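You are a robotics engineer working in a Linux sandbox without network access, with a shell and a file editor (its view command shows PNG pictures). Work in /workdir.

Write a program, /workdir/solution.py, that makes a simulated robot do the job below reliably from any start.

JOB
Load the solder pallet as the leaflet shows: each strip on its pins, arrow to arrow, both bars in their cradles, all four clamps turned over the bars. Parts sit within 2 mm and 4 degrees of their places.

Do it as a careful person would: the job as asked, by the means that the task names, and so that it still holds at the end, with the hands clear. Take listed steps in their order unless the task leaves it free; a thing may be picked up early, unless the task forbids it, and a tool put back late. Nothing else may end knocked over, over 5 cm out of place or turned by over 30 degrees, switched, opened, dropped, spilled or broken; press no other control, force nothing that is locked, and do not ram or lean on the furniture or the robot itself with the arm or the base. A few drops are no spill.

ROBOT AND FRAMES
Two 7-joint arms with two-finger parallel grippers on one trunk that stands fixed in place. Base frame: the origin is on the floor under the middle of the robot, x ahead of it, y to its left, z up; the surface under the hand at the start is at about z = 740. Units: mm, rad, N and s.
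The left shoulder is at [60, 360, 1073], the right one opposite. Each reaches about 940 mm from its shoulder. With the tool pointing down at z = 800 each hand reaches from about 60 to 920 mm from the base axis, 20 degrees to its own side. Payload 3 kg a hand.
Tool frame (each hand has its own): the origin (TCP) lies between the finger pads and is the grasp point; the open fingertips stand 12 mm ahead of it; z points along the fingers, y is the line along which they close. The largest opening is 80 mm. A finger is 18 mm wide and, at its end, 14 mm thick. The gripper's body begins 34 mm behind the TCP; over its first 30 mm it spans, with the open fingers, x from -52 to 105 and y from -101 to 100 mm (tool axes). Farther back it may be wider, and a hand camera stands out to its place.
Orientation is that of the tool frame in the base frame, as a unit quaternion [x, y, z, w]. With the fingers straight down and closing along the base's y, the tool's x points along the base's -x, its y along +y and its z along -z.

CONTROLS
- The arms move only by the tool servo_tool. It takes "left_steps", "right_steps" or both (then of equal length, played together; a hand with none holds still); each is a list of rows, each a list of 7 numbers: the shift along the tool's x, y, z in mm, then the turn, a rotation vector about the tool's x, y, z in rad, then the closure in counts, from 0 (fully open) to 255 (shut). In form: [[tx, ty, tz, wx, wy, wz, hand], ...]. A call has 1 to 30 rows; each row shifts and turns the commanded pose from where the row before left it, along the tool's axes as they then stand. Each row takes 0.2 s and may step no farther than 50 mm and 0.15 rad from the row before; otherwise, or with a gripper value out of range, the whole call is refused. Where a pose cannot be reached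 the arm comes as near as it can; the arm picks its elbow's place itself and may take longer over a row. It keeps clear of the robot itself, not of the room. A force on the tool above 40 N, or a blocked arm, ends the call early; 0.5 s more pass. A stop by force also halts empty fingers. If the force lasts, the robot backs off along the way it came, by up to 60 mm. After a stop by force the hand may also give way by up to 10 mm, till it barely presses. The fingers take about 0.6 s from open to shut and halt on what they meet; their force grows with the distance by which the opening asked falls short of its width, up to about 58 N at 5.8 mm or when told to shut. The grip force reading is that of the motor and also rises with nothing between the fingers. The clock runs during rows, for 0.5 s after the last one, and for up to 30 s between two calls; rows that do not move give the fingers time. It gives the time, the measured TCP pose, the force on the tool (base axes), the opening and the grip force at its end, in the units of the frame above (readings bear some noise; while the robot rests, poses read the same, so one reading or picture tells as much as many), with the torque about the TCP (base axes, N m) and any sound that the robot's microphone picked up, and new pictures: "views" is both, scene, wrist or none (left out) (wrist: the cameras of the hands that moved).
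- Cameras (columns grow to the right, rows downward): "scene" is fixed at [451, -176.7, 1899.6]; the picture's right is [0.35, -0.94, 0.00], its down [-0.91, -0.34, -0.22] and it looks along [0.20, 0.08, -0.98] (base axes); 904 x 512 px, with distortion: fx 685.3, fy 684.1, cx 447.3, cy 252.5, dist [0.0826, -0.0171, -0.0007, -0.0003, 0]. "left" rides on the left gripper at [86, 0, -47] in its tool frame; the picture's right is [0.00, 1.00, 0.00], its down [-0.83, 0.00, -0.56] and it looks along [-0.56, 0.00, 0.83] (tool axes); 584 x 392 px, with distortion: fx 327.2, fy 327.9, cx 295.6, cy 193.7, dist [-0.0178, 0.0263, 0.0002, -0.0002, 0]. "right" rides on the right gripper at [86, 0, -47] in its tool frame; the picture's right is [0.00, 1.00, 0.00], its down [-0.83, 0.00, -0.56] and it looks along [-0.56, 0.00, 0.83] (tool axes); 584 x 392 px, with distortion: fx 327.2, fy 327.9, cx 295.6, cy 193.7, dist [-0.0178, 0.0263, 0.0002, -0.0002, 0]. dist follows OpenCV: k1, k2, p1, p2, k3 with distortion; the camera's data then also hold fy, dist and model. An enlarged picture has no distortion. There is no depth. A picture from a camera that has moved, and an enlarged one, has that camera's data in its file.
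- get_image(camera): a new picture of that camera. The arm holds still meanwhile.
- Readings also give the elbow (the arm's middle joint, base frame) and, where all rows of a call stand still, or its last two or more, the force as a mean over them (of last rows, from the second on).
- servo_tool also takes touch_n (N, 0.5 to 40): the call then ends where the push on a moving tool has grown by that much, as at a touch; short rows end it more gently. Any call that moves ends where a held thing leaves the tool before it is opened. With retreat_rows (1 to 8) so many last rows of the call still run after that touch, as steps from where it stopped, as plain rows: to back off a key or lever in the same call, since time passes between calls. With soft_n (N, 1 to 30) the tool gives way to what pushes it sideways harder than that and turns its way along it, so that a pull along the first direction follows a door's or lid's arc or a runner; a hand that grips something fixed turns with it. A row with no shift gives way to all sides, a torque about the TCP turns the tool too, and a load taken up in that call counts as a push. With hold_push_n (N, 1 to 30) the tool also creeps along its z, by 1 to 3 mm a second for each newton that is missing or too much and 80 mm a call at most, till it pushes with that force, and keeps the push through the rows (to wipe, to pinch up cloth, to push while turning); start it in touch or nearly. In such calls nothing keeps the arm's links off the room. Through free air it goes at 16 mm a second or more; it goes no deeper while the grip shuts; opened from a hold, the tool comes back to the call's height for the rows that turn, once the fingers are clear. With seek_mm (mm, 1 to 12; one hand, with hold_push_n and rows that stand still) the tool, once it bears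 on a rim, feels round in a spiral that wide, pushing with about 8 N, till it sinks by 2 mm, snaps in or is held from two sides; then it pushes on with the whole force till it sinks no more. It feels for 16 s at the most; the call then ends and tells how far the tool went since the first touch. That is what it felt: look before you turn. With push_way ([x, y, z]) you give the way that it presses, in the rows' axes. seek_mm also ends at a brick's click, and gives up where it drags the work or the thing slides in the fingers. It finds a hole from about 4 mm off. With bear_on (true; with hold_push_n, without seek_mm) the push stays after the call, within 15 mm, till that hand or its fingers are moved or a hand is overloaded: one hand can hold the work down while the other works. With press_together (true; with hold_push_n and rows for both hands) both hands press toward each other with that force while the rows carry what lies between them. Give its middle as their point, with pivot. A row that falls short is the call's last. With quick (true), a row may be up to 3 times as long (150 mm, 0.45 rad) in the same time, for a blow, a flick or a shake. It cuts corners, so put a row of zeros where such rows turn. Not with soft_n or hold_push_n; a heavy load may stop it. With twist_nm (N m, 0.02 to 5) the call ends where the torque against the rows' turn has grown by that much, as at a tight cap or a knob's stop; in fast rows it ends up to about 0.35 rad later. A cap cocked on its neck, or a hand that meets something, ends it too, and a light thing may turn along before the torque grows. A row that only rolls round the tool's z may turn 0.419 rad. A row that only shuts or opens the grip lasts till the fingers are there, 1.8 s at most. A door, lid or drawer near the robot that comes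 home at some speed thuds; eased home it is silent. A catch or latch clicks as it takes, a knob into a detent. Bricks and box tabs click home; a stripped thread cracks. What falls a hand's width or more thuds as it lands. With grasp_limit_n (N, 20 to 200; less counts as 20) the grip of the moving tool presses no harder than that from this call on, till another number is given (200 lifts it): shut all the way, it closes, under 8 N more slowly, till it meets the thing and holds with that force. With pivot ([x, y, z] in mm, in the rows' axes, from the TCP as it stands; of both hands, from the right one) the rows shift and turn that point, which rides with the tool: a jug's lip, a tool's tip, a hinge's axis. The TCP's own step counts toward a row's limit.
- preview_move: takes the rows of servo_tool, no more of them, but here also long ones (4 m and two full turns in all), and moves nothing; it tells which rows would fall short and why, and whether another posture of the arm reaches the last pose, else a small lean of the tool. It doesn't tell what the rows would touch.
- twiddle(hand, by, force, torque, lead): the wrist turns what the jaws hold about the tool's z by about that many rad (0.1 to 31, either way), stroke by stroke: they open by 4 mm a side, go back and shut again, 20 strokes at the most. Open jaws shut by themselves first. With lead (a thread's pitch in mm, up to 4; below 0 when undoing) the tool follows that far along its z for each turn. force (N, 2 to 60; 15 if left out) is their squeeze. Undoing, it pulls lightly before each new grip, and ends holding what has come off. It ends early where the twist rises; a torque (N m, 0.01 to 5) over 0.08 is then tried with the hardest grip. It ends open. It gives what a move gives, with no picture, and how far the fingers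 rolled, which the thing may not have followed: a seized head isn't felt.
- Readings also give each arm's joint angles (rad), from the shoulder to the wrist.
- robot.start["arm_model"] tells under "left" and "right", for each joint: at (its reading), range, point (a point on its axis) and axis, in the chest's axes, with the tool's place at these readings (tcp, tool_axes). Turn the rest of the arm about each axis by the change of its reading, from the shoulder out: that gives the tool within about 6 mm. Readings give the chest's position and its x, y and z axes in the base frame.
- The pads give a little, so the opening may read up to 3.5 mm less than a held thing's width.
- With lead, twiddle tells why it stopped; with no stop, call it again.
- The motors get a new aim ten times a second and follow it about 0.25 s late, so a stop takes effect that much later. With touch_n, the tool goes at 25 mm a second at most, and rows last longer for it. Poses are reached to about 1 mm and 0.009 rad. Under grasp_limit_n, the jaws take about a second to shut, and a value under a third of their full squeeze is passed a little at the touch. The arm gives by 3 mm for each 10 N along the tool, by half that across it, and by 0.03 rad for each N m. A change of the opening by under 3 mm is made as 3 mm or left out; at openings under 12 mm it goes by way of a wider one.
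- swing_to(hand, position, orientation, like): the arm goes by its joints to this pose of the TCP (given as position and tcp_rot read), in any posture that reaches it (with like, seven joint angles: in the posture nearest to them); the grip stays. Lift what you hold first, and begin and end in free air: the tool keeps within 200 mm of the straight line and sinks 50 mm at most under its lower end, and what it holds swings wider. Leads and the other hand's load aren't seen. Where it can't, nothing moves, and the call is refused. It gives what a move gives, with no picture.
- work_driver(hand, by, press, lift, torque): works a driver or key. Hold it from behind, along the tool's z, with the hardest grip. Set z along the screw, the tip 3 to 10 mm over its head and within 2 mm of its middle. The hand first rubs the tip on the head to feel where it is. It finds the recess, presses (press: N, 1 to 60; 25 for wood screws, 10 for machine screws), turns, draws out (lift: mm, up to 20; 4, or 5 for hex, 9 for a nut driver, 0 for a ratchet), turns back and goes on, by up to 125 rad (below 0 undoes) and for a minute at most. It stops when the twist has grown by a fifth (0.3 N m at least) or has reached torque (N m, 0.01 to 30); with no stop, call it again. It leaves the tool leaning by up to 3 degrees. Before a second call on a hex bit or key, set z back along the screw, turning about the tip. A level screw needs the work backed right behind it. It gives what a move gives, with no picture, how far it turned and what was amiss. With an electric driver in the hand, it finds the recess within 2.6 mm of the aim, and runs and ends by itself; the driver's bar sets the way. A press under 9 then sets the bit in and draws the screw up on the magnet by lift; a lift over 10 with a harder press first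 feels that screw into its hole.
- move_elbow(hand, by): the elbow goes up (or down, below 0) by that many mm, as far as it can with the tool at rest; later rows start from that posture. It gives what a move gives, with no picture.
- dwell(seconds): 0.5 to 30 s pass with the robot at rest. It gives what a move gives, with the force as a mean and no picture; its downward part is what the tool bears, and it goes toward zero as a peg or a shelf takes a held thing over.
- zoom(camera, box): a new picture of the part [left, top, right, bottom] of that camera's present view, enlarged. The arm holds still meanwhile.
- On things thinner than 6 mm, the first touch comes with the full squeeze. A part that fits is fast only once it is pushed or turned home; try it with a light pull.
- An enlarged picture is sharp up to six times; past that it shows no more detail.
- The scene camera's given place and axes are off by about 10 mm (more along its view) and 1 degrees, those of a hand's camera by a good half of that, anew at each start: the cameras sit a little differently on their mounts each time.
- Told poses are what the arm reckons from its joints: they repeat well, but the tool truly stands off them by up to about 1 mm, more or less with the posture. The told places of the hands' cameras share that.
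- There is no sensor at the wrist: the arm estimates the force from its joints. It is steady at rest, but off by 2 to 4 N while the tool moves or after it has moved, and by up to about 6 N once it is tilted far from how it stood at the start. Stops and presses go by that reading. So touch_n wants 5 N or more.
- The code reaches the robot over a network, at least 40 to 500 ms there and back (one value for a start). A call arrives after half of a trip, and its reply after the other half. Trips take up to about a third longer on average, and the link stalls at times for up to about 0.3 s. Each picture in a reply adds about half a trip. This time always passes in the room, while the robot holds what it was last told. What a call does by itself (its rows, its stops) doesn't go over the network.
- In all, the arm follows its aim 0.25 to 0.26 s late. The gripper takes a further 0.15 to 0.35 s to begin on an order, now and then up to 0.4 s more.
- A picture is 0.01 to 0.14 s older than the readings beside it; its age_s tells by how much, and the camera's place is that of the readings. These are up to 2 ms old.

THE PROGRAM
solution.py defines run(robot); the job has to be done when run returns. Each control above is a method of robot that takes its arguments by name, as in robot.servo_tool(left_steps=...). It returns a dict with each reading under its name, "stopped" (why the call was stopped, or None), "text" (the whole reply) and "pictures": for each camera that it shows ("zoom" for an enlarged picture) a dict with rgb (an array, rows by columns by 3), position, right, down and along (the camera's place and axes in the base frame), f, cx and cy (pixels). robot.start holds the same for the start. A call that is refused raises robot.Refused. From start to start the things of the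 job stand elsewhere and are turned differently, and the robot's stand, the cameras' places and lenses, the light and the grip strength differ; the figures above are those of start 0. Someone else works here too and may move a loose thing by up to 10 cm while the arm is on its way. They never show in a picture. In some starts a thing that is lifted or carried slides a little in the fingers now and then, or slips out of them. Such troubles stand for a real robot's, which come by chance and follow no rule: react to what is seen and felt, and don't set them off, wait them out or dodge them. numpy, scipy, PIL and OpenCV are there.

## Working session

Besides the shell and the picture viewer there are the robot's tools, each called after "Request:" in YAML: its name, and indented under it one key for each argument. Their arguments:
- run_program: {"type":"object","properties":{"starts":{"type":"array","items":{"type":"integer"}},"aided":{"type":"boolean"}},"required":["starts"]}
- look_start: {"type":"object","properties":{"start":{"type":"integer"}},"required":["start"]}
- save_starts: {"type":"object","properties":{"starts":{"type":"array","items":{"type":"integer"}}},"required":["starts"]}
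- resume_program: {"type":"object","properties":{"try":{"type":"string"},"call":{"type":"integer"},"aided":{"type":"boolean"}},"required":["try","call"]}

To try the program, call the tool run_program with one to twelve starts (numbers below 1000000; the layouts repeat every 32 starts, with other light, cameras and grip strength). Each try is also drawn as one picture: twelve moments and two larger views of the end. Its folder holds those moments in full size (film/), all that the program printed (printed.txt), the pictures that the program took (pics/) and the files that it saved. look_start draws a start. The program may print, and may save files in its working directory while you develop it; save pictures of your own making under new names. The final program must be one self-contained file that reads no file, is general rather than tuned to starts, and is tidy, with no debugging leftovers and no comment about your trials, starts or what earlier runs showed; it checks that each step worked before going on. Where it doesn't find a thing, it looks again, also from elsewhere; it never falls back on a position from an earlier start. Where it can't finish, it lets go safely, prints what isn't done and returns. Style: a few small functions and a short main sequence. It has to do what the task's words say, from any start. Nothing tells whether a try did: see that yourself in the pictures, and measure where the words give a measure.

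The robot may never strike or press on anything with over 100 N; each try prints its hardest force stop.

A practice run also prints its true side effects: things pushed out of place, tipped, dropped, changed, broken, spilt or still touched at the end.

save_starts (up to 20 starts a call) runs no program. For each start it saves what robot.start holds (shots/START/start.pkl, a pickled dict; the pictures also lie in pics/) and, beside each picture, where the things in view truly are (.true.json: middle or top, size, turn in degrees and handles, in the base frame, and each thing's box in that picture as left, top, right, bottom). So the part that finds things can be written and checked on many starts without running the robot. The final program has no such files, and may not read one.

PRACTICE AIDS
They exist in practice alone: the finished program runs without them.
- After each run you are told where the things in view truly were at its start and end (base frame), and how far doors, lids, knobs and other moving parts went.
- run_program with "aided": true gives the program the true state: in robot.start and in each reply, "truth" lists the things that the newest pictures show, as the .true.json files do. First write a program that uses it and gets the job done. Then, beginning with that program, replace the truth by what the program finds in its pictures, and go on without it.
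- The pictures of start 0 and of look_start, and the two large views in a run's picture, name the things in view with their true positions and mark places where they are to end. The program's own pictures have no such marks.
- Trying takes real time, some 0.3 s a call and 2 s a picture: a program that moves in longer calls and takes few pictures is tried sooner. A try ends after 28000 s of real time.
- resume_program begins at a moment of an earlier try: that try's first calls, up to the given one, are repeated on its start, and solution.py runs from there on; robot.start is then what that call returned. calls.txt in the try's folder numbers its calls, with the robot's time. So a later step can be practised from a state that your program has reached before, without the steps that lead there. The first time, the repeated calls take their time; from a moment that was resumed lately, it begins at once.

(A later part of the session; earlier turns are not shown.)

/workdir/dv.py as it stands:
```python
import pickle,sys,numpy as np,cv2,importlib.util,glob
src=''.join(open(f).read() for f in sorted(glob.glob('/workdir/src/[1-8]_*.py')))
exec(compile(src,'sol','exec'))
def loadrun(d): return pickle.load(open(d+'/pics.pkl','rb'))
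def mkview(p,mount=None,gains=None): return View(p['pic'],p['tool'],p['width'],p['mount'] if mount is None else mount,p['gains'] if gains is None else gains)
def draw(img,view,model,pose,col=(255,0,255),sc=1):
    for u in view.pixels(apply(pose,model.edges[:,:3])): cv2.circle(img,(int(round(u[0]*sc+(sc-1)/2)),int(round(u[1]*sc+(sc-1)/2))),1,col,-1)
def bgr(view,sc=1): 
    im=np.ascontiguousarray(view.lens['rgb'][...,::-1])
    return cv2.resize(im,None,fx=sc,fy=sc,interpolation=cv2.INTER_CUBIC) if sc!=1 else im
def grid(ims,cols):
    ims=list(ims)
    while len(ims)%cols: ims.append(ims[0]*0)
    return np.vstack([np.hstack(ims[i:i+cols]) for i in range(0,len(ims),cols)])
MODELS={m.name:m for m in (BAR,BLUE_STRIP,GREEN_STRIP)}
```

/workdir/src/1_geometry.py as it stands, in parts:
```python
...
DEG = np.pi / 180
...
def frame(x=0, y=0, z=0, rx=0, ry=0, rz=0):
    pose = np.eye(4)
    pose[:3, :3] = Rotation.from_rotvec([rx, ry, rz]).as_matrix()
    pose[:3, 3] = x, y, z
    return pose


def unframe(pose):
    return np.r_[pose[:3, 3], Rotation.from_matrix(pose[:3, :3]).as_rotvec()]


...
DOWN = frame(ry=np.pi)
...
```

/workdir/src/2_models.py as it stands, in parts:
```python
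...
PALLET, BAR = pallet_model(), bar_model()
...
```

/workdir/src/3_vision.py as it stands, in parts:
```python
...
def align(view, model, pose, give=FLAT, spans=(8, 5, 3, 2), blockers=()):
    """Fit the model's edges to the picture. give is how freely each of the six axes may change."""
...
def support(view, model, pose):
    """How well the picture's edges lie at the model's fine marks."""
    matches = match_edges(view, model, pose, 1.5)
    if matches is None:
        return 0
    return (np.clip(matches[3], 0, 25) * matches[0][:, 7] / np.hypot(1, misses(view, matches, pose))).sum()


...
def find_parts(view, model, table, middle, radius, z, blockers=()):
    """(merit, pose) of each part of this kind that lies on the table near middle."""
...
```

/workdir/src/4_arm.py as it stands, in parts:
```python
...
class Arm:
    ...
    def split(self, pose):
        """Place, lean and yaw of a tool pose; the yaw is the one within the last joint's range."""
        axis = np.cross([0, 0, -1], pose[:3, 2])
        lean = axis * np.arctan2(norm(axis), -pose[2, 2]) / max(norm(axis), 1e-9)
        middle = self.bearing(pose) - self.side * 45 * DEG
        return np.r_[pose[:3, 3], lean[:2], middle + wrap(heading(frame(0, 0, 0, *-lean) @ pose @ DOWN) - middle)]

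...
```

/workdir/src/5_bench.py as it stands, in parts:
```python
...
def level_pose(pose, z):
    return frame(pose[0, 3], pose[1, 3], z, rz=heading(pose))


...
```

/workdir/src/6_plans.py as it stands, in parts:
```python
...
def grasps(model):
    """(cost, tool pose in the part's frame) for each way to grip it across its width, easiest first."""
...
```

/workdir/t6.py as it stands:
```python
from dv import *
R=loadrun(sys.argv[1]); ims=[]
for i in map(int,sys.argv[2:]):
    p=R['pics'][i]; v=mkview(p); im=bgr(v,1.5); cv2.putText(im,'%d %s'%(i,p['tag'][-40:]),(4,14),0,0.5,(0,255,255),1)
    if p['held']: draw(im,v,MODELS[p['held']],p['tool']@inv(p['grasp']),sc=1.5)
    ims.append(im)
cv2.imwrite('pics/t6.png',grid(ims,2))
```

```bash
cd /workdir && python3 t6.py runs/014_start13 72 73 75 78 85 86 && grep -n "" runs/014_start13/log.txt | sed -n 626,760p | grep -v " fit pallet\|err\|strip\|is_seated" | cut -c1-175 | head -70
```

```text
626:    pic 84
627:    .276 r [379.4 -428.0 1050.1 h-0.1 t0.5] w 79.50 F [-0.5, -0.6, 0.6] j [0.3, -0.8, -0.5, 2.7, -0.4, 1.1, 0.1] t 565.90 
628:    .277 l [574.4 53.1 1078.2 h-30.9 t9.9] w 80.00 F [-0.3, 0.8, -0.9] j [1.2, 0.3, -0.7, 1.7, 0.2, 1.4, -0.1] t 570.10 
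629:    pic 85
630:    .279 l [563.4 252.4 1077.4 h-12.2 t10.1] w 80.00 F [-1.3, -1.4, -0.5] j [1.1, 0.0, -0.9, 2.0, 0.0, 1.3, -0.0] t 574.30 
631:    pic 86
632:  <survey None 4.6s
633:  <plan Carry(right bar[480.2 -99.3 739.5 h89.6 t0.0] [-25.0 0.0 18.0 h0.0 t0.0] c0.0 None) 0.0s
634:  >pick  Carry(right bar[480.2 -99.3 739.5 h89.6 t0.0] [-25.0 0.0 18.0 h0.0 t0.0] c0.0 None)
635:    .281 l [380.4 430.8 1048.7 h-0.3 t0.0] w 80.00 F [0.4, -1.9, 0.2] j [0.6, -0.9, -0.7, 2.7, -0.6, 1.2, 0.3] t 578.50 
636:    .282 r [479.6 -122.8 845.6 h89.6 t0.3] w 22.40 F [-0.8, -1.0, 0.8] j [1.0, 0.3, -0.4, 2.5, 0.2, 0.5, -1.2] t 583.90 
637:      pic 87
638:    <spot_again True 0.4s
639:    .284 r [478.1 -124.5 780.0 h89.6 t0.4] w 22.40 F [-1.5, 0.1, 1.6] j [0.9, 0.4, -0.3, 2.4, 0.4, 0.3, -1.3] t 587.00 
641:    .285 r [478.0 -124.5 757.9 h89.7 t0.5] w 22.40 F [-1.1, -0.3, 1.0] j [0.8, 0.5, -0.2, 2.4, 0.4, 0.3, -1.4] t 589.70 
642:    .286 r [477.9 -124.5 757.8 h89.7 t0.5] w 13.50 F [-1.0, -0.4, 1.1] j [0.8, 0.5, -0.2, 2.4, 0.4, 0.3, -1.4] t 591.10 
643:    .287 r [478.6 -124.0 782.5 h89.7 t0.3] w 13.50 F [-1.7, -1.7, 0.4] j [0.9, 0.4, -0.3, 2.4, 0.4, 0.3, -1.4] t 592.60 
644:  <pick True 0.4s
645:  >seat_part  right bar[-60.0 0.0 19.0 h90.0 t0.0]
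646:    .288 r [602.6 -145.0 816.3 h89.6 t0.4] w 13.50 F [-0.1, -1.8, -0.9] j [0.8, 0.5, -0.4, 2.1, 0.4, 0.6, -1.4] t 595.40 
647:    pic 88
648:      fit bar [603.1 -119.4 798.7 h88.9 t0.7] 0.71 0.91 40 3486
649:    <find_held [603.1 -119.4 798.7 h88.9 t0.7] 0.1s
650:    slide bar [-0.44, 0.02, -0.73, -0.03, -0.91, 0.69]
653:    <track_pallet [662.4 -120.0 739.6 h-0.3 t0.0] 0.1s
654:    .290 r [601.6 -145.1 794.8 h90.6 t0.4] w 13.50 F [0.0, -1.0, 0.3] j [0.7, 0.6, -0.3, 2.1, 0.4, 0.6, -1.5] t 597.60 
656:    .291 r [602.9 -145.2 789.7 h90.6 t0.8] w 13.50 F [-1.0, -1.9, 0.4] j [0.7, 0.6, -0.3, 2.1, 0.4, 0.5, -1.4] t 598.80 
658:    .292 r [601.6 -145.5 784.9 h90.2 t0.8] w 13.50 F [-2.7, -0.9, 0.6] j [0.7, 0.6, -0.3, 2.1, 0.4, 0.5, -1.4] t 600.00 
660:    .293 r [603.0 -144.9 777.1 h90.3 t0.6] w 13.50 F [1.5, -0.2, 3.9] j [0.7, 0.6, -0.3, 2.0, 0.4, 0.5, -1.5] t 602.80 
661:    pic 89
662:      fit bar [602.6 -118.9 760.4 h89.6 t1.7] 0.93 1.00 44 5358
663:    <find_held [602.6 -118.9 760.4 h89.6 t1.7] 0.1s
664:    slide bar [-0.34, 0.51, -0.94, 0.02, -0.88, -0.0]
665:    .295 r [602.1 -144.9 790.7 h90.6 t0.9] w 13.50 F [-1.4, -0.4, -0.8] j [0.7, 0.6, -0.3, 2.1, 0.4, 0.6, -1.4] t 604.60 
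666:    .296 r [603.4 -145.5 816.4 h90.7 t1.4] w 13.50 F [-0.7, 0.2, -1.0] j [0.7, 0.6, -0.4, 2.1, 0.3, 0.6, -1.4] t 606.60 
667:    pic 90
668:      fit bar [603.1 -119.8 799.6 h89.9 t0.9] 0.95 1.00 44 4879
669:    <find_held [603.1 -119.8 799.6 h89.9 t0.9] 0.1s
670:    slide bar [-0.11, -0.34, -0.46, -0.03, -0.45, 0.03]
673:    <track_pallet [662.0 -120.1 739.5 h-0.1 t0.0] 0.1s
674:    .298 r [601.9 -145.5 793.0 h90.7 t2.0] w 13.50 F [-1.9, 0.5, -0.3] j [0.8, 0.6, -0.4, 2.1, 0.3, 0.6, -1.4] t 608.70 
676:    .299 r [602.0 -145.4 789.1 h90.7 t2.0] w 13.50 F [0.1, 0.1, 0.1] j [0.8, 0.6, -0.4, 2.1, 0.4, 0.6, -1.4] t 609.90 
678:    .300 r [602.2 -145.2 783.5 h90.5 t2.0] w 13.50 F [-0.4, -1.7, 0.4] j [0.8, 0.6, -0.4, 2.0, 0.4, 0.5, -1.4] t 611.10 
680:    .301 r [602.5 -145.3 778.9 h90.7 t1.3] w 13.50 F [-0.3, 0.9, 1.1] j [0.7, 0.6, -0.3, 2.0, 0.4, 0.5, -1.4] t 613.90 STOP stopped in row 10 (right hand): the force on th
681:    .302 r [603.1 -145.0 794.2 h90.7 t1.3] w 13.50 F [-2.4, -1.0, -0.9] j [0.8, 0.6, -0.4, 2.1, 0.3, 0.6, -1.4] t 615.20 
682:    .303 r [602.2 -145.8 816.0 h90.7 t2.0] w 13.50 F [-0.5, -0.5, 1.8] j [0.8, 0.6, -0.4, 2.1, 0.3, 0.6, -1.4] t 617.20 
683:    pic 91
684:      fit bar [602.0 -120.4 798.8 h89.9 t0.5] 0.93 1.00 44 4840
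685:    <find_held [602.0 -120.4 798.8 h89.9 t0.5] 0.1s
686:    slide bar [0.02, 0.05, -0.01, 0.02, -0.58, 0.04]
689:    <track_pallet [661.7 -120.3 739.5 h-0.1 t0.0] 0.1s
690:    .305 r [602.0 -145.3 793.8 h90.7 t2.5] w 13.50 F [-0.9, -1.2, 0.2] j [0.8, 0.6, -0.4, 2.1, 0.3, 0.6, -1.4] t 619.30 
692:    .306 r [602.2 -145.0 788.6 h90.7 t2.5] w 13.50 F [-0.5, -0.8, 0.7] j [0.8, 0.6, -0.4, 2.1, 0.3, 0.6, -1.4] t 620.50 
694:    .307 r [601.3 -146.1 784.9 h90.3 t2.3] w 13.50 F [0.0, -1.5, 1.5] j [0.7, 0.6, -0.4, 2.1, 0.3, 0.5, -1.4] t 621.60 
696:    .308 r [602.0 -145.2 776.9 h90.5 t2.2] w 13.60 F [0.0, -0.5, 5.4] j [0.7, 0.6, -0.3, 2.0, 0.3, 0.5, -1.4] t 624.60 
697:    pic 92
698:      fit bar [602.0 -119.7 759.7 h89.7 t1.0] 0.98 1.00 44 6172
699:    <find_held [602.0 -119.7 759.7 h89.7 t1.0] 0.1s
700:    slide bar [-0.17, -0.02, -0.12, 0.01, -0.72, 0.04]
701:    .310 r [601.8 -146.0 789.2 h90.9 t2.8] w 13.50 F [0.2, 0.6, -1.8] j [0.8, 0.6, -0.4, 2.1, 0.3, 0.6, -1.4] t 626.40 
702:    .311 r [601.6 -145.8 815.8 h90.9 t3.3] w 13.50 F [-1.1, 1.6, -0.4] j [0.8, 0.6, -0.4, 2.1, 0.3, 0.6, -1.4] t 628.30 
703:    pic 93
704:      fit bar [601.5 -120.6 798.3 h89.9 t0.2] 0.95 1.00 44 5025
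705:    <find_held [601.5 -120.6 798.3 h89.9 t0.2] 0.1s
706:    slide bar [0.04, -0.2, -0.13, -0.01, -0.28, 0.13]
709:    <track_pallet [661.7 -120.4 739.6 h-0.1 t0.0] 0.1s
710:    .313 r [602.2 -145.6 793.7 h90.9 t3.3] w 13.50 F [-1.0, -0.1, 0.7] j [0.8, 0.6, -0.4, 2.1, 0.3, 0.6, -1.4] t 630.50 
712:    .314 r [601.8 -145.1 789.7 h90.9 t3.8] w 13.50 F [-0.3, -1.2, -0.7] j [0.8, 0.6, -0.4, 2.0, 0.3, 0.6, -1.4] t 631.60 
714:    .315 r [601.6 -145.4 784.5 h90.9 t3.4] w 13.50 F [-1.3, 0.0, -0.2] j [0.8, 0.6, -0.4, 2.0, 0.3, 0.6, -1.4] t 632.80 
716:    .316 r [602.0 -145.1 777.5 h90.5 t2.6] w 13.50 F [0.4, 0.0, 3.1] j [0.8, 0.6, -0.3, 2.0, 0.3, 0.5, -1.4] t 635.50 
```

View /workdir/pics/t6.png

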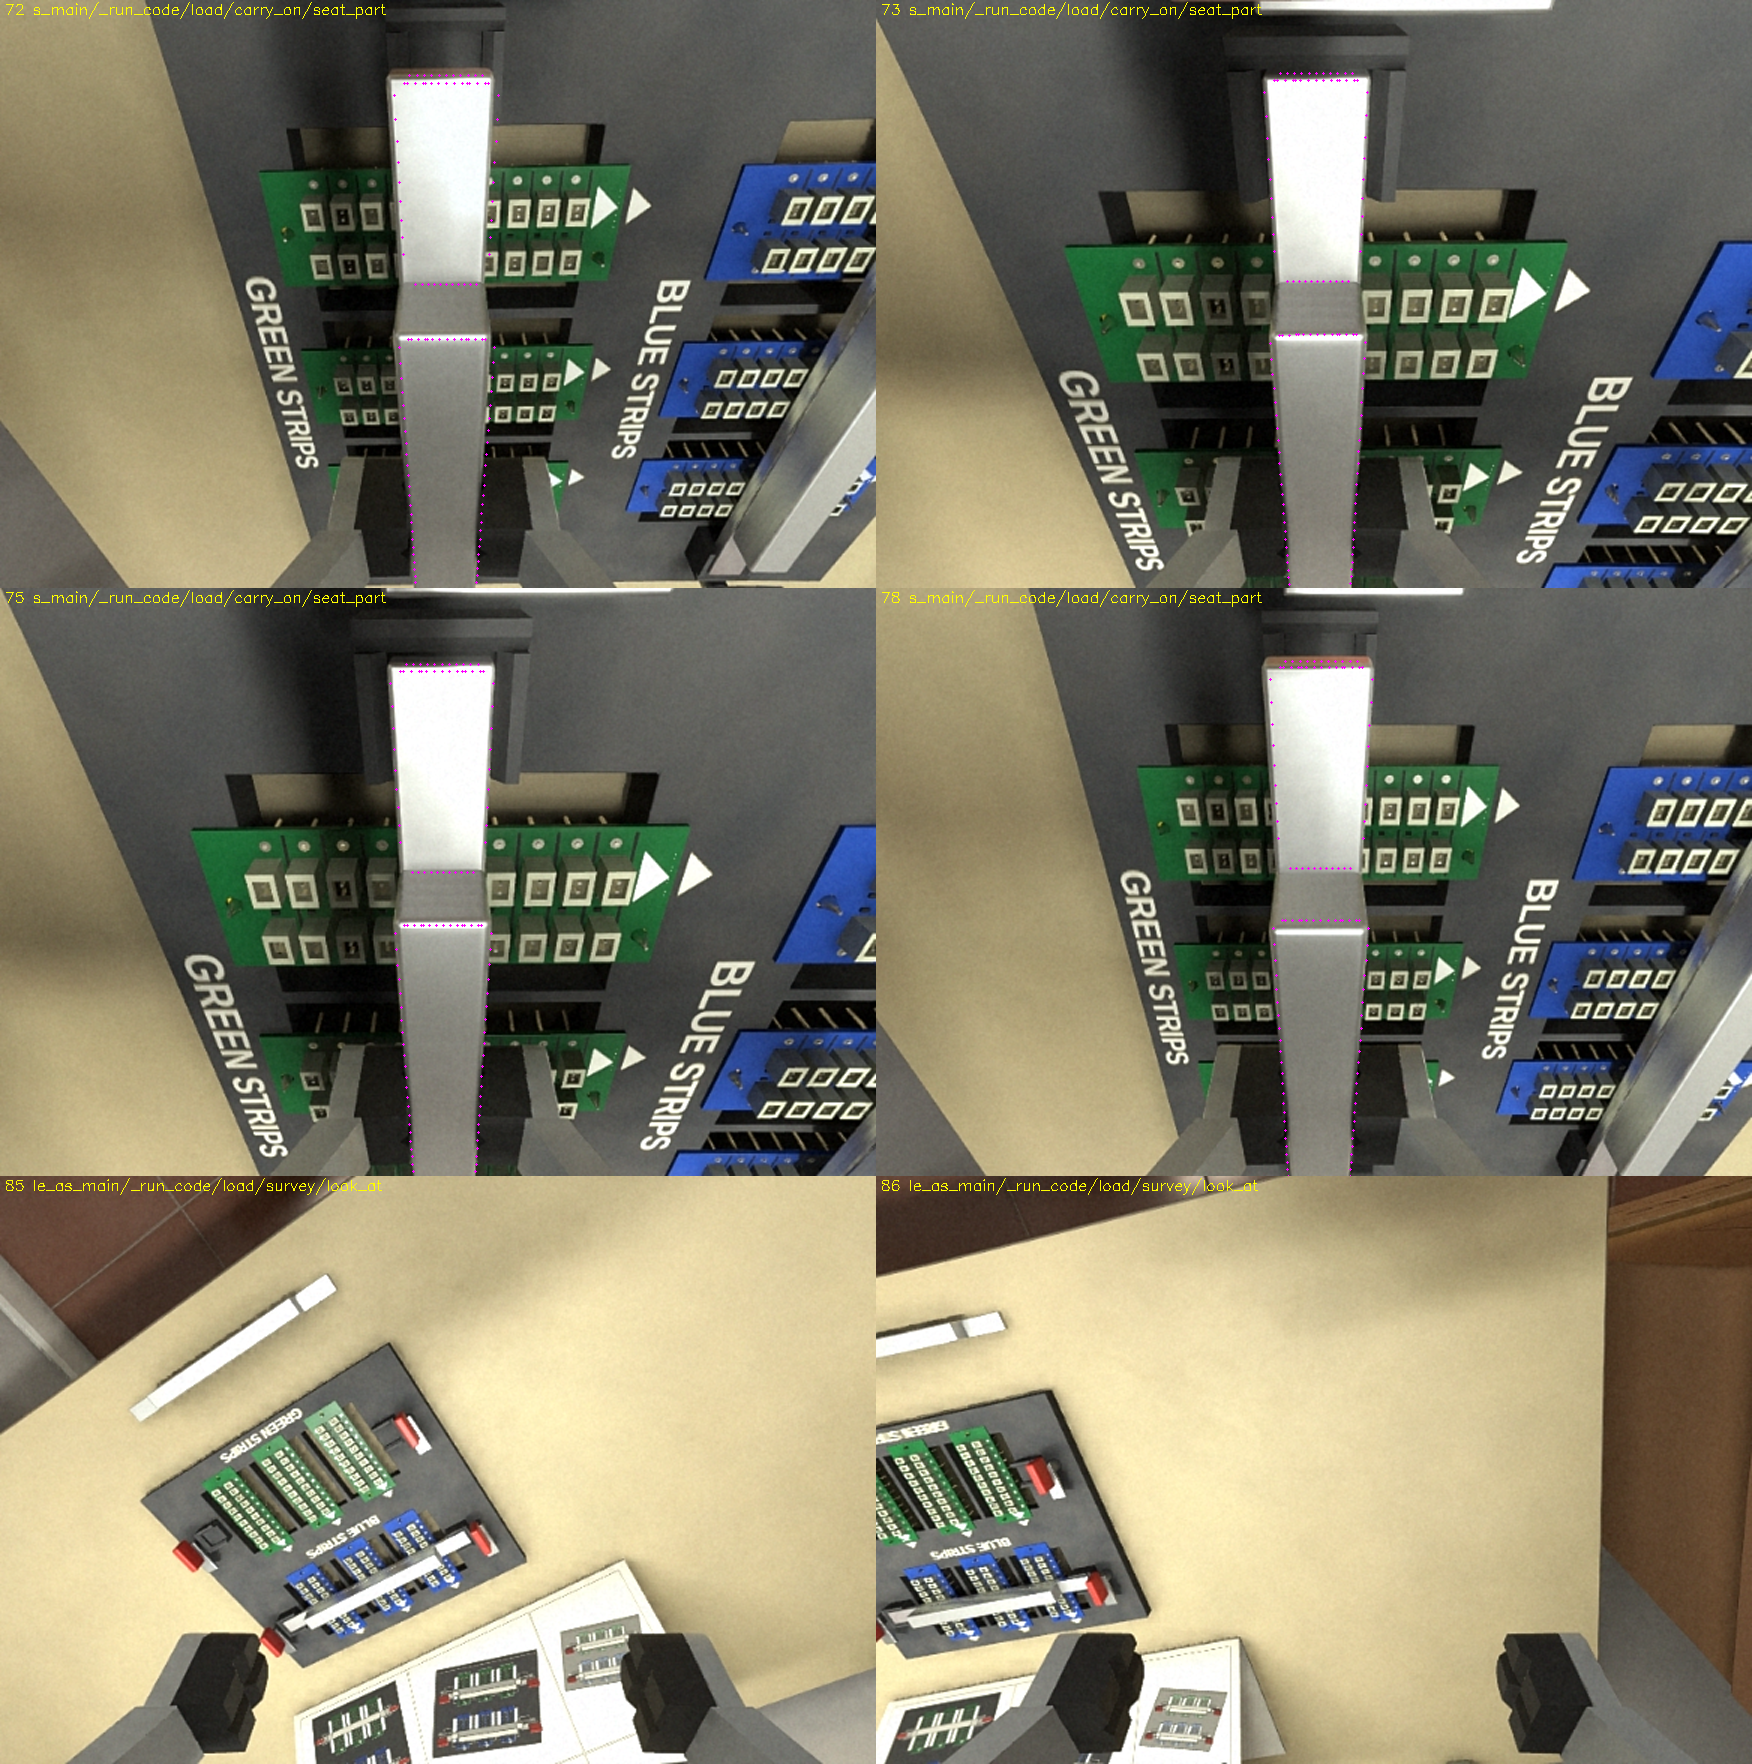

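```bash
cd /workdir && cat > t11.py <<'EOF'
from dv import *
for run in sys.argv[1:]:
  try: R=loadrun(run)
  except Exception as e: print(run,e); continue
  g0=None; last=-9
  for i,p in enumerate(R['pics']):
    if p['held']!='bar': continue
    if i!=last+1: g0=p['grasp']; print(run,'grasp',unframe(g0@DOWN).round(2))
    last=i
    v=mkview(p); e=p['tool']@inv(g0)
    xs=np.arange(-20,20,0.5); s=np.array([support(v,BAR,e@frame(x)) for x in xs])
    k=s.argmax(); s2=np.where(abs(xs-xs[k])>2.5,s,0); k2=s2.argmax()
    f=align(v,BAR,e@frame(xs[k]),(20,1,1e-3,1e-5,1e-5,0.02),(3,2))
    d=unframe(inv(e)@f.pose)
    print('  %3d z%5.1f best %5.1f (%4d) second %5.1f (%4d) zero %4d | x %.2f y %.2f yaw %.2f out %.2f det %.2f'%(i,e[2,3],xs[k],s[k],xs[k2],s2[k2],s[abs(xs)<1.1].max(),d[0],d[1],d[5]/DEG,f.outline,f.detail))
EOF
python3 t11.py runs/01[0-4]*
```

```text
runs/010_start2 grasp [ 6.424e+01 -2.500e-01  1.925e+01 -2.700e-01 -1.000e-02 -3.130e+00]
   44 z800.4 best  -5.0 ( 611) second   0.5 ( 398) zero  398 | x -4.96 y 0.22 yaw -0.14 out 0.66 det 0.76
   45 z804.2 best  -4.5 ( 488) second   6.5 ( 396) zero  305 | x -4.61 y -0.04 yaw -0.26 out 0.65 det 0.67
   46 z802.1 best  -5.0 ( 568) second   6.5 ( 424) zero  286 | x -4.84 y 0.21 yaw -0.17 out 0.54 det 0.76
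   47 z804.2 best  -4.0 ( 528) second   7.5 ( 433) zero  322 | x -3.78 y -0.39 yaw -0.05 out 0.50 det 0.71
   48 z803.5 best  -3.0 ( 614) second   1.0 ( 476) zero  476 | x -2.84 y -0.14 yaw 0.30 out 0.91 det 0.55
runs/011_start2 grasp [-2.471e+01 -2.200e-01  1.781e+01 -0.000e+00 -1.000e-02  0.000e+00]
   47 z798.4 best  -7.0 ( 356) second   4.5 ( 348) zero  197 | x -7.17 y -0.62 yaw 0.13 out 0.60 det 1.00
   48 z798.4 best  -7.0 ( 378) second   4.5 ( 361) zero  193 | x -7.12 y -0.50 yaw 0.02 out 0.69 det 0.95
   49 z759.6 best  -7.0 ( 311) second   4.5 ( 255) zero  161 | x -6.87 y -0.70 yaw 0.11 out 0.73 det 1.00
runs/011_start2 grasp [ 2.493e+01 -3.600e-01  1.831e+01  1.000e-02 -0.000e+00 -3.140e+00]
   52 z798.6 best  -0.5 (1007) second -12.0 ( 351) zero 1007 | x -0.56 y -0.35 yaw 0.17 out 1.00 det 0.89
   53 z798.4 best  -0.5 ( 795) second -11.5 ( 307) zero  795 | x -0.34 y -0.31 yaw 0.12 out 0.93 det 0.77
   54 z759.3 best  -0.5 ( 774) second -10.5 ( 358) zero  774 | x -0.32 y -0.42 yaw 0.02 out 0.98 det 0.75
   55 z797.5 best   0.0 ( 839) second -11.5 ( 356) zero  839 | x -0.17 y -0.30 yaw 0.00 out 0.95 det 0.86
runs/011_start2 grasp [24.95  0.16 17.25  0.04 -0.   -3.14]
   57 z798.6 best   0.0 ( 929) second -10.0 ( 337) zero  929 | x -0.09 y -0.17 yaw -0.03 out 0.95 det 0.77
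runs/011_start2 grasp [25.02  0.32 17.1   0.04 -0.   -3.14]
   59 z798.3 best   0.0 ( 877) second -11.0 ( 340) zero  877 | x 0.08 y 0.09 yaw 0.09 out 1.00 det 0.75
runs/011_start2 grasp [24.92  0.16 17.04  0.04 -0.   -3.14]
   61 z763.9 best  -0.5 ( 713) second -11.0 ( 355) zero  713 | x -0.36 y -0.21 yaw 0.06 out 0.90 det 0.80
runs/011_start2 grasp [24.55 -0.27 18.21 -0.    0.   -3.14]
   67 z799.0 best   4.0 ( 511) second  -6.0 ( 344) zero  141 | x 4.08 y -0.04 yaw -0.10 out 0.95 det 1.00
   68 z758.9 best   4.0 ( 540) second  -5.0 ( 311) zero  131 | x 4.00 y -0.30 yaw -0.05 out 1.00 det 1.00
runs/014_start13 grasp [-25.07   0.59  18.19  -0.     0.     0.  ]
   67 z798.2 best   0.0 ( 496) second  11.5 ( 295) zero  496 | x -0.35 y -0.04 yaw -0.45 out 0.31 det 0.67
   68 z799.4 best  -1.5 ( 387) second  10.0 ( 280) zero  327 | x -1.47 y -0.10 yaw 0.08 out 0.19 det 1.00
   69 z759.9 best  -1.5 ( 375) second  10.0 ( 299) zero  238 | x -1.72 y -0.01 yaw 0.26 out 0.08 det 1.00
runs/014_start13 grasp [ 2.480e+01  2.500e-01  1.839e+01 -0.000e+00  1.000e-02  3.140e+00]
   72 z797.5 best   0.5 ( 786) second   8.5 ( 426) zero  786 | x 0.52 y 0.13 yaw 0.28 out 0.86 det 0.84
   73 z759.1 best   0.5 ( 755) second   8.0 ( 421) zero  755 | x 0.49 y 0.13 yaw 0.17 out 1.00 det 0.75
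   74 z797.0 best   0.0 ( 771) second   7.0 ( 366) zero  771 | x 0.17 y 0.27 yaw 0.26 out 0.90 det 0.93
   75 z759.5 best   0.5 ( 752) second   8.5 ( 476) zero  752 | x 0.48 y 0.37 yaw 0.23 out 0.88 det 0.80
   76 z797.3 best   0.0 ( 769) second   7.5 ( 390) zero  769 | x 0.09 y 0.37 yaw 0.17 out 0.95 det 0.95
   77 z797.1 best   0.0 ( 783) second   8.0 ( 436) zero  783 | x 0.26 y 0.50 yaw -0.13 out 0.69 det 0.86
   78 z796.5 best  -0.5 ( 675) second   8.5 ( 552) zero  675 | x -0.60 y 0.42 yaw -0.01 out 0.79 det 0.59
   79 z762.2 best  -1.0 ( 560) second   8.0 ( 399) zero  560 | x -1.23 y 0.51 yaw -0.02 out 0.88 det 0.73
runs/014_start13 grasp [-2.524e+01  3.500e-01  1.829e+01  1.000e-02 -1.000e-02  0.000e+00]
   88 z797.9 best   0.0 ( 702) second  12.0 ( 327) zero  702 | x 0.13 y 0.03 yaw -0.63 out 0.57 det 0.93
   89 z758.8 best   0.5 ( 760) second  11.5 ( 294) zero  760 | x 0.52 y -0.22 yaw -0.68 out 0.53 det 0.82
   90 z797.5 best   0.5 ( 754) second  11.5 ( 302) zero  754 | x 0.60 y 0.12 yaw -0.39 out 0.65 det 0.84
   91 z796.7 best   0.0 ( 526) second  12.0 ( 313) zero  526 | x -0.21 y -0.25 yaw -0.60 out 0.49 det 1.00
   92 z757.5 best   0.5 ( 419) second   9.5 ( 324) zero  419 | x 0.55 y -0.41 yaw -0.71 out 0.38 det 0.41
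   93 z795.9 best   0.0 ( 489) second  10.5 ( 311) zero  489 | x -0.36 y -0.57 yaw -0.65 out 0.56 det 0.82
   94 z757.9 best   0.5 ( 432) second   9.0 ( 334) zero  432 | x 0.53 y -0.26 yaw -0.57 out 0.38 det 0.34
   95 z796.5 best   0.0 ( 438) second  10.5 ( 341) zero  438 | x 0.18 y -0.22 yaw -0.61 out 0.55 det 0.57
   96 z763.0 best   0.5 ( 503) second  10.0 ( 360) zero  503 | x 0.54 y 0.31 yaw 0.11 out 0.42 det 0.41
runs/014_start13 grasp [-2.508e+01  4.200e-01  1.819e+01 -1.000e-02 -0.000e+00 -0.000e+00]
  105 z798.2 best  -6.0 ( 387) second   0.0 ( 348) zero  348 | x -6.28 y -0.29 yaw -0.57 out 0.68 det 1.00
  106 z798.4 best  -6.0 ( 415) second   5.0 ( 300) zero  289 | x -6.32 y -0.34 yaw -0.38 out 0.46 det 0.86
  107 z799.0 best  -6.0 ( 423) second   0.5 ( 347) zero  347 | x -5.95 y -0.53 yaw -0.49 out 0.49 det 1.00
  108 z798.1 best  -6.0 ( 439) second   4.0 ( 347) zero  298 | x -6.00 y -0.41 yaw -0.66 out 0.65 det 1.00
  109 z798.9 best  -6.0 ( 421) second   0.0 ( 343) zero  343 | x -6.20 y -0.07 yaw -0.57 out 0.62 det 1.00
  110 z758.9 best  -6.5 ( 430) second   5.0 ( 296) zero  205 | x -6.69 y -0.32 yaw -0.67 out 0.65 det 1.00
runs/014_start30 grasp [-2.473e+01  1.700e-01  1.794e+01 -0.000e+00 -1.000e-02  0.000e+00]
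   51 z800.2 best  -6.5 ( 331) second  -0.5 ( 304) zero  304 | x -6.40 y -0.16 yaw -0.24 out 0.92 det 0.95
   52 z799.5 best  -6.0 ( 349) second   3.5 ( 298) zero  259 | x -6.13 y -0.18 yaw -0.32 out 0.89 det 0.95
   53 z760.4 best  -6.5 ( 301) second   3.5 ( 274) zero  240 | x -6.35 y -0.03 yaw -0.13 out 0.92 det 0.95
runs/014_start30 grasp [-24.74  -0.31  18.34  -0.    -0.     0.  ]
   56 z797.0 best   0.0 ( 365) second   7.0 ( 338) zero  365 | x -0.37 y -0.05 yaw 0.13 out 0.76 det 0.42
   57 z763.4 best   6.5 ( 340) second  -0.5 ( 316) zero  316 | x 6.47 y -0.16 yaw -0.04 out 0.58 det 0.27
runs/014_start30 grasp [-2.476e+01 -5.100e-01  1.774e+01  0.000e+00  1.000e-02  0.000e+00]
   66 z798.5 best  -5.0 ( 362) second   4.5 ( 342) zero  293 | x -4.80 y -0.31 yaw -0.30 out 1.00 det 1.00
   67 z759.3 best  -5.0 ( 440) second   4.0 ( 341) zero  219 | x -5.24 y -0.20 yaw -0.26 out 1.00 det 1.00
```

```bash
cd /workdir && cat > t12.py <<'EOF'
from dv import *
ims=[]
for a in sys.argv[1:]:
    run,idx=a.split(':'); R=loadrun('runs/'+run)
    for i in map(int,idx.split(',')):
        p=R['pics'][i]; v=mkview(p); im=bgr(v,2)[:,2*215:2*375].copy(); cv2.putText(im,'%s %d'%(run,i),(4,14),0,0.5,(0,255,255),1); ims.append(im)
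cv2.imwrite('pics/t6.png',grid(ims,6))
EOF
python3 t12.py 014_start13:67,69,105,110 014_start30:51,53,56,57,66,67 011_start2:47,67
```

```text
(no output)
```

View /workdir/pics/t6.png

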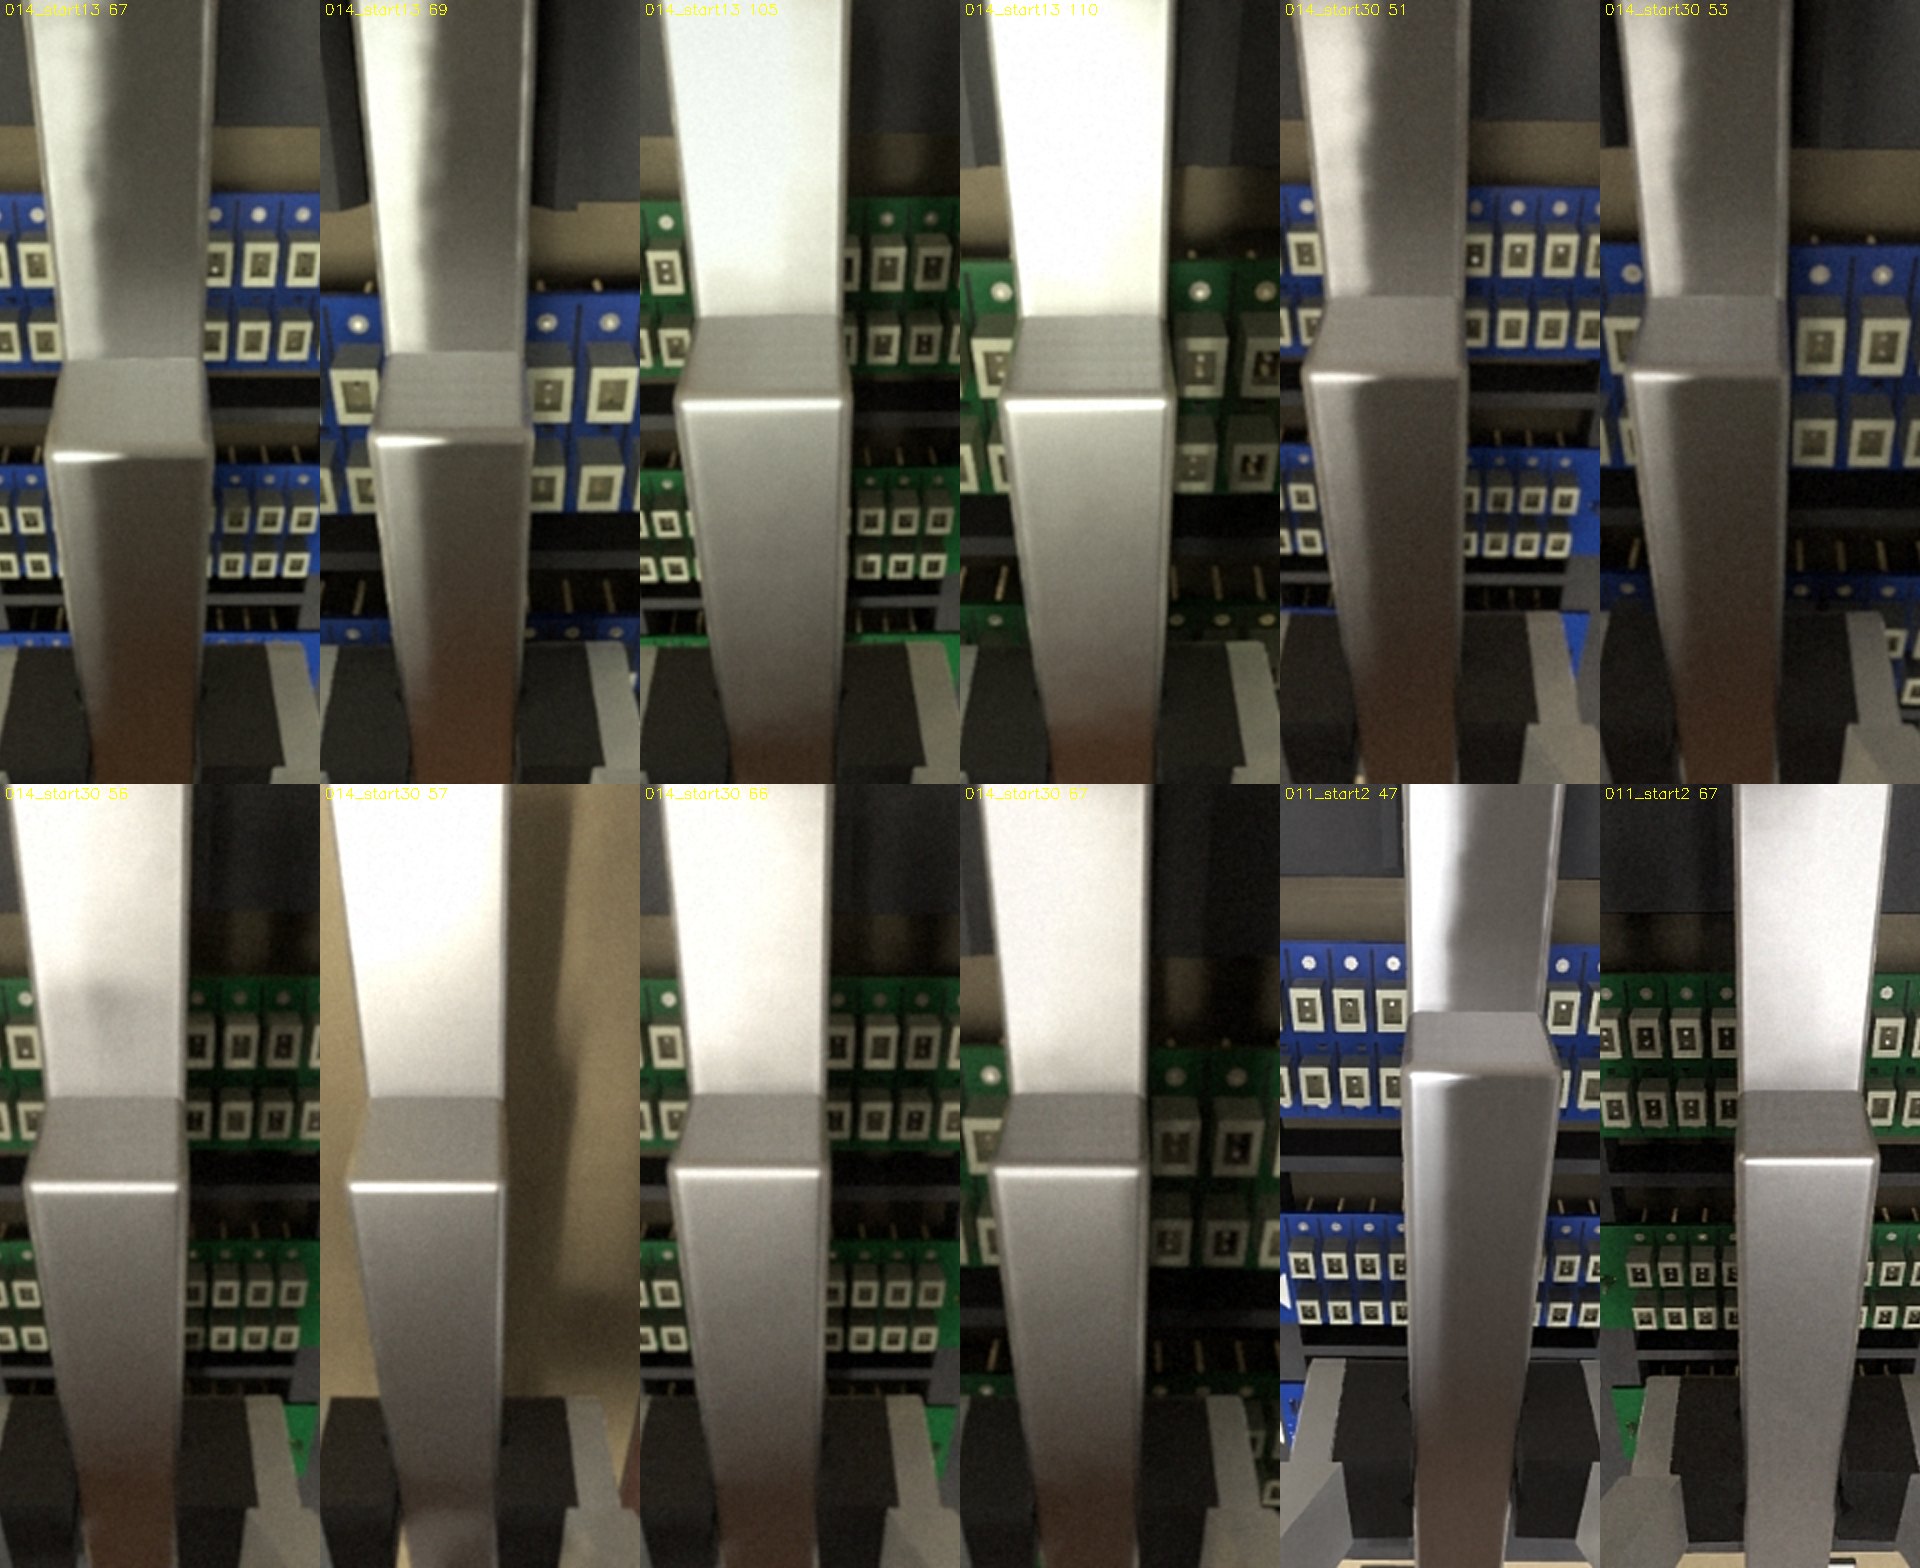

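```bash
cd /workdir && for r in 014_start13 014_start30 011_start2; do echo $r; grep -A9 ">pick  Carry([a-z]* bar" runs/$r/log.txt | grep "pick  Carry\|w 13\.[0-9]* F" | cut -c1-120; grep "slide bar" runs/$r/log.txt | awk '{printf "%s ", $3}'; echo; done; grep -n "slide.*strip" runs/01[1-4]*/log.txt | awk -F'[][,]' '{ if ($2>1.2 || $2<-1.2 || $4>1.2 || $4<-1.2) print }' | cut -c1-150
```

```text
014_start13
  >pick  Carry(right bar[722.7 -458.8 739.5 h170.0 t0.0] [-25.0 0.0 18.0 h0.0 t0.0] c0.0 None)
    .202 r [746.8 -462.6 757.7 h170.2 t0.2] w 13.50 F [-0.6, -0.2, 1.3] j [-0.1, 0.9, -0.0, 1.6, 0.1, 0.7, -3.1] t 432.6
    .203 r [746.8 -462.4 782.4 h170.2 t0.3] w 13.50 F [-0.1, -1.2, 0.0] j [-0.1, 0.8, -0.0, 1.6, 0.0, 0.7, -3.1] t 434.1
  >pick  Carry(left bar[626.0 255.7 739.5 h101.5 t0.0] [25.0 -0.0 18.0 h180.0 t0.0] c0.0 None)
    .226 l [621.6 279.8 757.9 h-78.9 t0.4] w 13.50 F [-2.2, -0.8, 2.8] j [0.7, 0.7, -0.5, 2.1, 0.6, 0.5, -1.7] t 478.00 
    .227 l [621.6 279.8 783.0 h-79.0 t0.4] w 13.50 F [-0.9, -0.5, -2.1] j [0.7, 0.6, -0.5, 2.1, 0.6, 0.5, -1.6] t 479.50
  >pick  Carry(right bar[480.2 -99.3 739.5 h89.6 t0.0] [-25.0 0.0 18.0 h0.0 t0.0] c0.0 None)
    .286 r [477.9 -124.5 757.8 h89.7 t0.5] w 13.50 F [-1.0, -0.4, 1.1] j [0.8, 0.5, -0.2, 2.4, 0.4, 0.3, -1.4] t 591.10 
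    .287 r [478.6 -124.0 782.5 h89.7 t0.3] w 13.50 F [-1.7, -1.7, 0.4] j [0.9, 0.4, -0.3, 2.4, 0.4, 0.3, -1.4] t 592.60 
  >pick  Carry(right bar[599.8 -331.0 739.5 h0.6 t0.0] [-25.0 0.0 18.0 h0.0 t0.0] c0.0 None)
    .351 r [580.3 -329.7 757.7 h0.6 t0.4] w 13.60 F [-1.2, 0.7, 1.0] j [0.8, 0.7, -0.6, 2.2, 0.8, 0.5, -0.5] t 707.10 
    .352 r [580.3 -330.1 782.2 h0.6 t0.4] w 13.50 F [1.5, -1.0, -0.3] j [0.8, 0.6, -0.7, 2.2, 0.8, 0.5, -0.5] t 708.60 
[0.39, [0.69, [0.53, [0.07, [-0.45, [-0.02, [0.45, [-0.52, [0.16, [8.32, [0.22, [-0.44, [-0.34, [-0.11, [0.02, [-0.17, [0.04, [-0.03, [0.16, [-0.23, [5.54, [-0.17, [-0.29, [0.24, [0.41, [0.32, 
014_start30
  >pick  Carry(right bar[511.0 -596.7 739.8 h10.2 t0.0] [-25.0 0.0 18.0 h0.0 t0.0] c0.0 None)
    .158 r [491.9 -600.0 757.7 h10.4 t0.4] w 13.70 F [-1.0, 1.2, 0.9] j [-0.6, 0.5, 0.0, 2.4, -0.1, 0.3, -0.7] t 332.30 
    .159 r [492.2 -600.5 782.1 h10.4 t0.4] w 13.70 F [-1.1, 2.0, -1.0] j [-0.6, 0.4, 0.0, 2.4, -0.0, 0.3, -0.7] t 333.90
  >pick  Carry(right bar[542.5 210.1 739.8 h22.1 t0.0] [-25.0 0.0 18.0 h0.0 t0.0] c0.0 None)
    .176 r [524.1 203.0 758.1 h22.1 t0.3] w 13.70 F [-1.6, 1.7, 0.3] j [0.7, 1.0, 0.2, 1.4, -0.2, 0.8, 0.6] t 366.60 
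    .177 r [523.9 203.0 783.2 h22.1 t0.2] w 13.70 F [-0.3, 0.5, -0.8] j [0.7, 1.0, 0.2, 1.4, -0.2, 0.8, 0.6] t 368.20 
  >pick  Carry(right bar[420.5 -184.5 739.8 h90.0 t0.0] [-25.0 0.0 18.0 h0.0 t0.0] c0.0 None)
    .205 r [420.2 -204.3 757.5 h90.2 t0.3] w 13.70 F [-0.9, 2.2, -1.2] j [0.1, 0.4, 0.2, 2.7, -0.6, 0.1, -0.7] t 436.30 
    .206 r [420.1 -204.5 782.0 h90.2 t0.4] w 13.70 F [-2.4, 0.6, -0.1] j [0.0, 0.3, 0.3, 2.7, -0.5, 0.2, -0.8] t 438.00 
[6.72, [-0.26, [0.34, [4.45, [0.09, 
011_start2
  >pick  Carry(right bar[756.2 -583.4 739.7 h15.3 t0.0] [-25.0 0.0 18.0 h0.0 t0.0] c0.0 None)
    .155 r [739.0 -589.9 757.5 h15.4 t0.3] w 13.40 F [-0.9, 0.6, 0.2] j [-0.2, 1.0, -0.1, 1.4, 0.2, 0.8, -0.7] t 307.50 
    .156 r [738.7 -589.4 782.7 h15.5 t0.3] w 13.40 F [-0.5, 1.7, -1.9] j [-0.2, 0.9, -0.1, 1.5, 0.2, 0.8, -0.7] t 309.00
  >pick  Carry(left bar[740.6 241.6 739.7 h6.3 t0.0] [25.0 -0.0 18.0 h180.0 t0.0] c0.0 None)
    .175 l [764.8 244.2 758.0 h-173.6 t0.2] w 13.40 F [-0.5, 1.5, 2.5] j [0.0, 1.0, 0.2, 1.4, -0.2, 0.8, -2.7] t 345.90 
  >pick  Carry(left bar[540.3 299.0 739.7 h59.8 t0.0] [25.0 -0.0 18.0 h180.0 t0.0] c0.0 None)
    .229 l [550.8 316.8 757.9 h-120.3 t0.0] w 13.40 F [-1.6, 0.8, 2.0] j [0.3, 0.5, -0.2, 2.4, 0.3, 0.3, -2.2] t 470.40 
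    .230 l [550.6 316.8 782.4 h-120.3 t0.0] w 13.40 F [-1.5, 1.1, -0.2] j [0.4, 0.4, -0.2, 2.4, 0.3, 0.3, -2.2] t 471.90
[7.52, [-0.15, [-0.19, [-0.74, [0.46, [-0.14, [0.06, [-0.08, [0.07, [-0.06, [3.98, [-0.11, 
runs/011_start2/log.txt:271:    slide green strip [-1.38, -0.5, 0.52, 0.01, -0.08, -0.18]
runs/011_start30/log.txt:611:    slide blue strip [-1.45, -1.22, 0.57, -0.1, -0.19, 0.09]
runs/011_start30/log.txt:1197:    slide blue strip [-1.24, -0.24, 0.29, -0.02, 0.11, 0.15]
runs/011_start30/log.txt:1514:    slide blue strip [-1.52, 0.0, 1.25, 0.02, -8.75, -0.07]
runs/011_start9/log.txt:89:    slide blue strip [-1.8, 0.25, 0.19, -0.03, -0.16, 0.46]
runs/011_start9/log.txt:397:    slide green strip [-1.93, 0.84, 0.21, -0.02, -0.15, 0.93]
runs/011_start9/log.txt:439:    slide green strip [-0.8, 0.83, 2.41, 0.02, 1.62, 0.49]
runs/014_start13/log.txt:399:    slide green strip [0.23, -0.58, 2.83, -0.05, -0.25, -0.11]
runs/014_start30/log.txt:321:    slide green strip [-0.53, -0.84, 1.57, -0.02, 1.39, 0.22]
```

```bash
cd /workdir && cat > t13.py <<'EOF'
from dv import *
ims=[]
for a in sys.argv[1:]:
    run,idx=a.split(':'); R=loadrun('runs/'+run)
    for i in map(int,idx.split(',')):
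        p=R['pics'][i]; v=mkview(p); im=bgr(v,2)
        g=[g for c,g in grasps(BAR)][0]
        e=level_pose(p['tool']@inv(g),p['pallet'][2,3])
        xs=np.arange(-20,20,0.5); s=np.array([support(v,BAR,e@frame(x)) for x in xs]); print(run,i,p['tag'][-20:],' '.join('%d'%q for q in s[::2]))
        f=find_parts(v,BAR,p['table'],e[:2,3],40,p['pallet'][2,3]); print([unframe(inv(e)@q).round(1) for _,q in f])
        draw(im,v,BAR,e,sc=2)
        for _,q in f: draw(im,v,BAR,q,(0,255,0),sc=2)
        im=im[:,2*215:2*375].copy(); cv2.putText(im,'%s %d'%(run,i),(4,14),0,0.5,(0,255,255),1); ims.append(im)
cv2.imwrite('pics/t6.png',grid(ims,6))
EOF
python3 t13.py 014_start13:66,104 014_start30:50,55,65 011_start2:46
```

```text
014_start13 66 load/pick/spot_again 89 83 90 86 77 80 93 103 104 112 108 97 97 97 102 99 123 251 337 296 466 738 478 225 291 431 306 584 297 381 496 532 505 438 390 343 283 269 209 182
[array([ 1. , -0.3, -0. , -0. ,  0. , -0. ])]
014_start13 104 load/pick/spot_again 232 291 278 295 250 267 286 258 204 196 160 148 137 124 153 178 247 397 380 334 378 250 272 186 193 181 521 254 278 284 264 262 307 337 391 271 264 268 212 201
[array([ 5.9,  0.7,  0. ,  0. , -0. ,  0. ])]
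014_start30 50 load/pick/spot_again 106 100 109 116 143 179 203 171 132 124 107 99 116 121 144 174 196 315 375 398 435 445 373 357 324 260 756 324 261 262 333 293 251 216 173 161 155 164 159 166
[array([ 6. , -0.4, -0. ,  0. ,  0. ,  0. ])]
014_start30 55 load/pick/spot_again 109 110 115 128 132 142 159 171 162 168 153 135 149 149 162 176 204 299 391 273 319 521 368 233 265 349 671 307 250 177 163 182 163 179 175 195 195 189 202 192
[array([ 5.5, -0. , -0. , -0. ,  0. , -0. ])]
014_start30 65 load/pick/spot_again 81 74 79 80 82 79 86 89 92 83 78 75 89 94 110 112 185 319 278 200 415 635 345 227 289 374 690 256 239 208 212 244 219 189 178 161 157 147 131 146
[array([ 5.6, -0.2,  0. , -0. , -0. , -0. ])]
011_start2 46 load/pick/spot_again 85 77 79 96 103 124 153 139 142 134 182 182 188 170 130 127 158 204 335 507 417 468 591 294 364 390 222 335 223 552 190 288 339 266 201 152 124 108 103 99
[array([ 8.6, -0.9,  0. ,  0. , -0. ,  0. ])]
```

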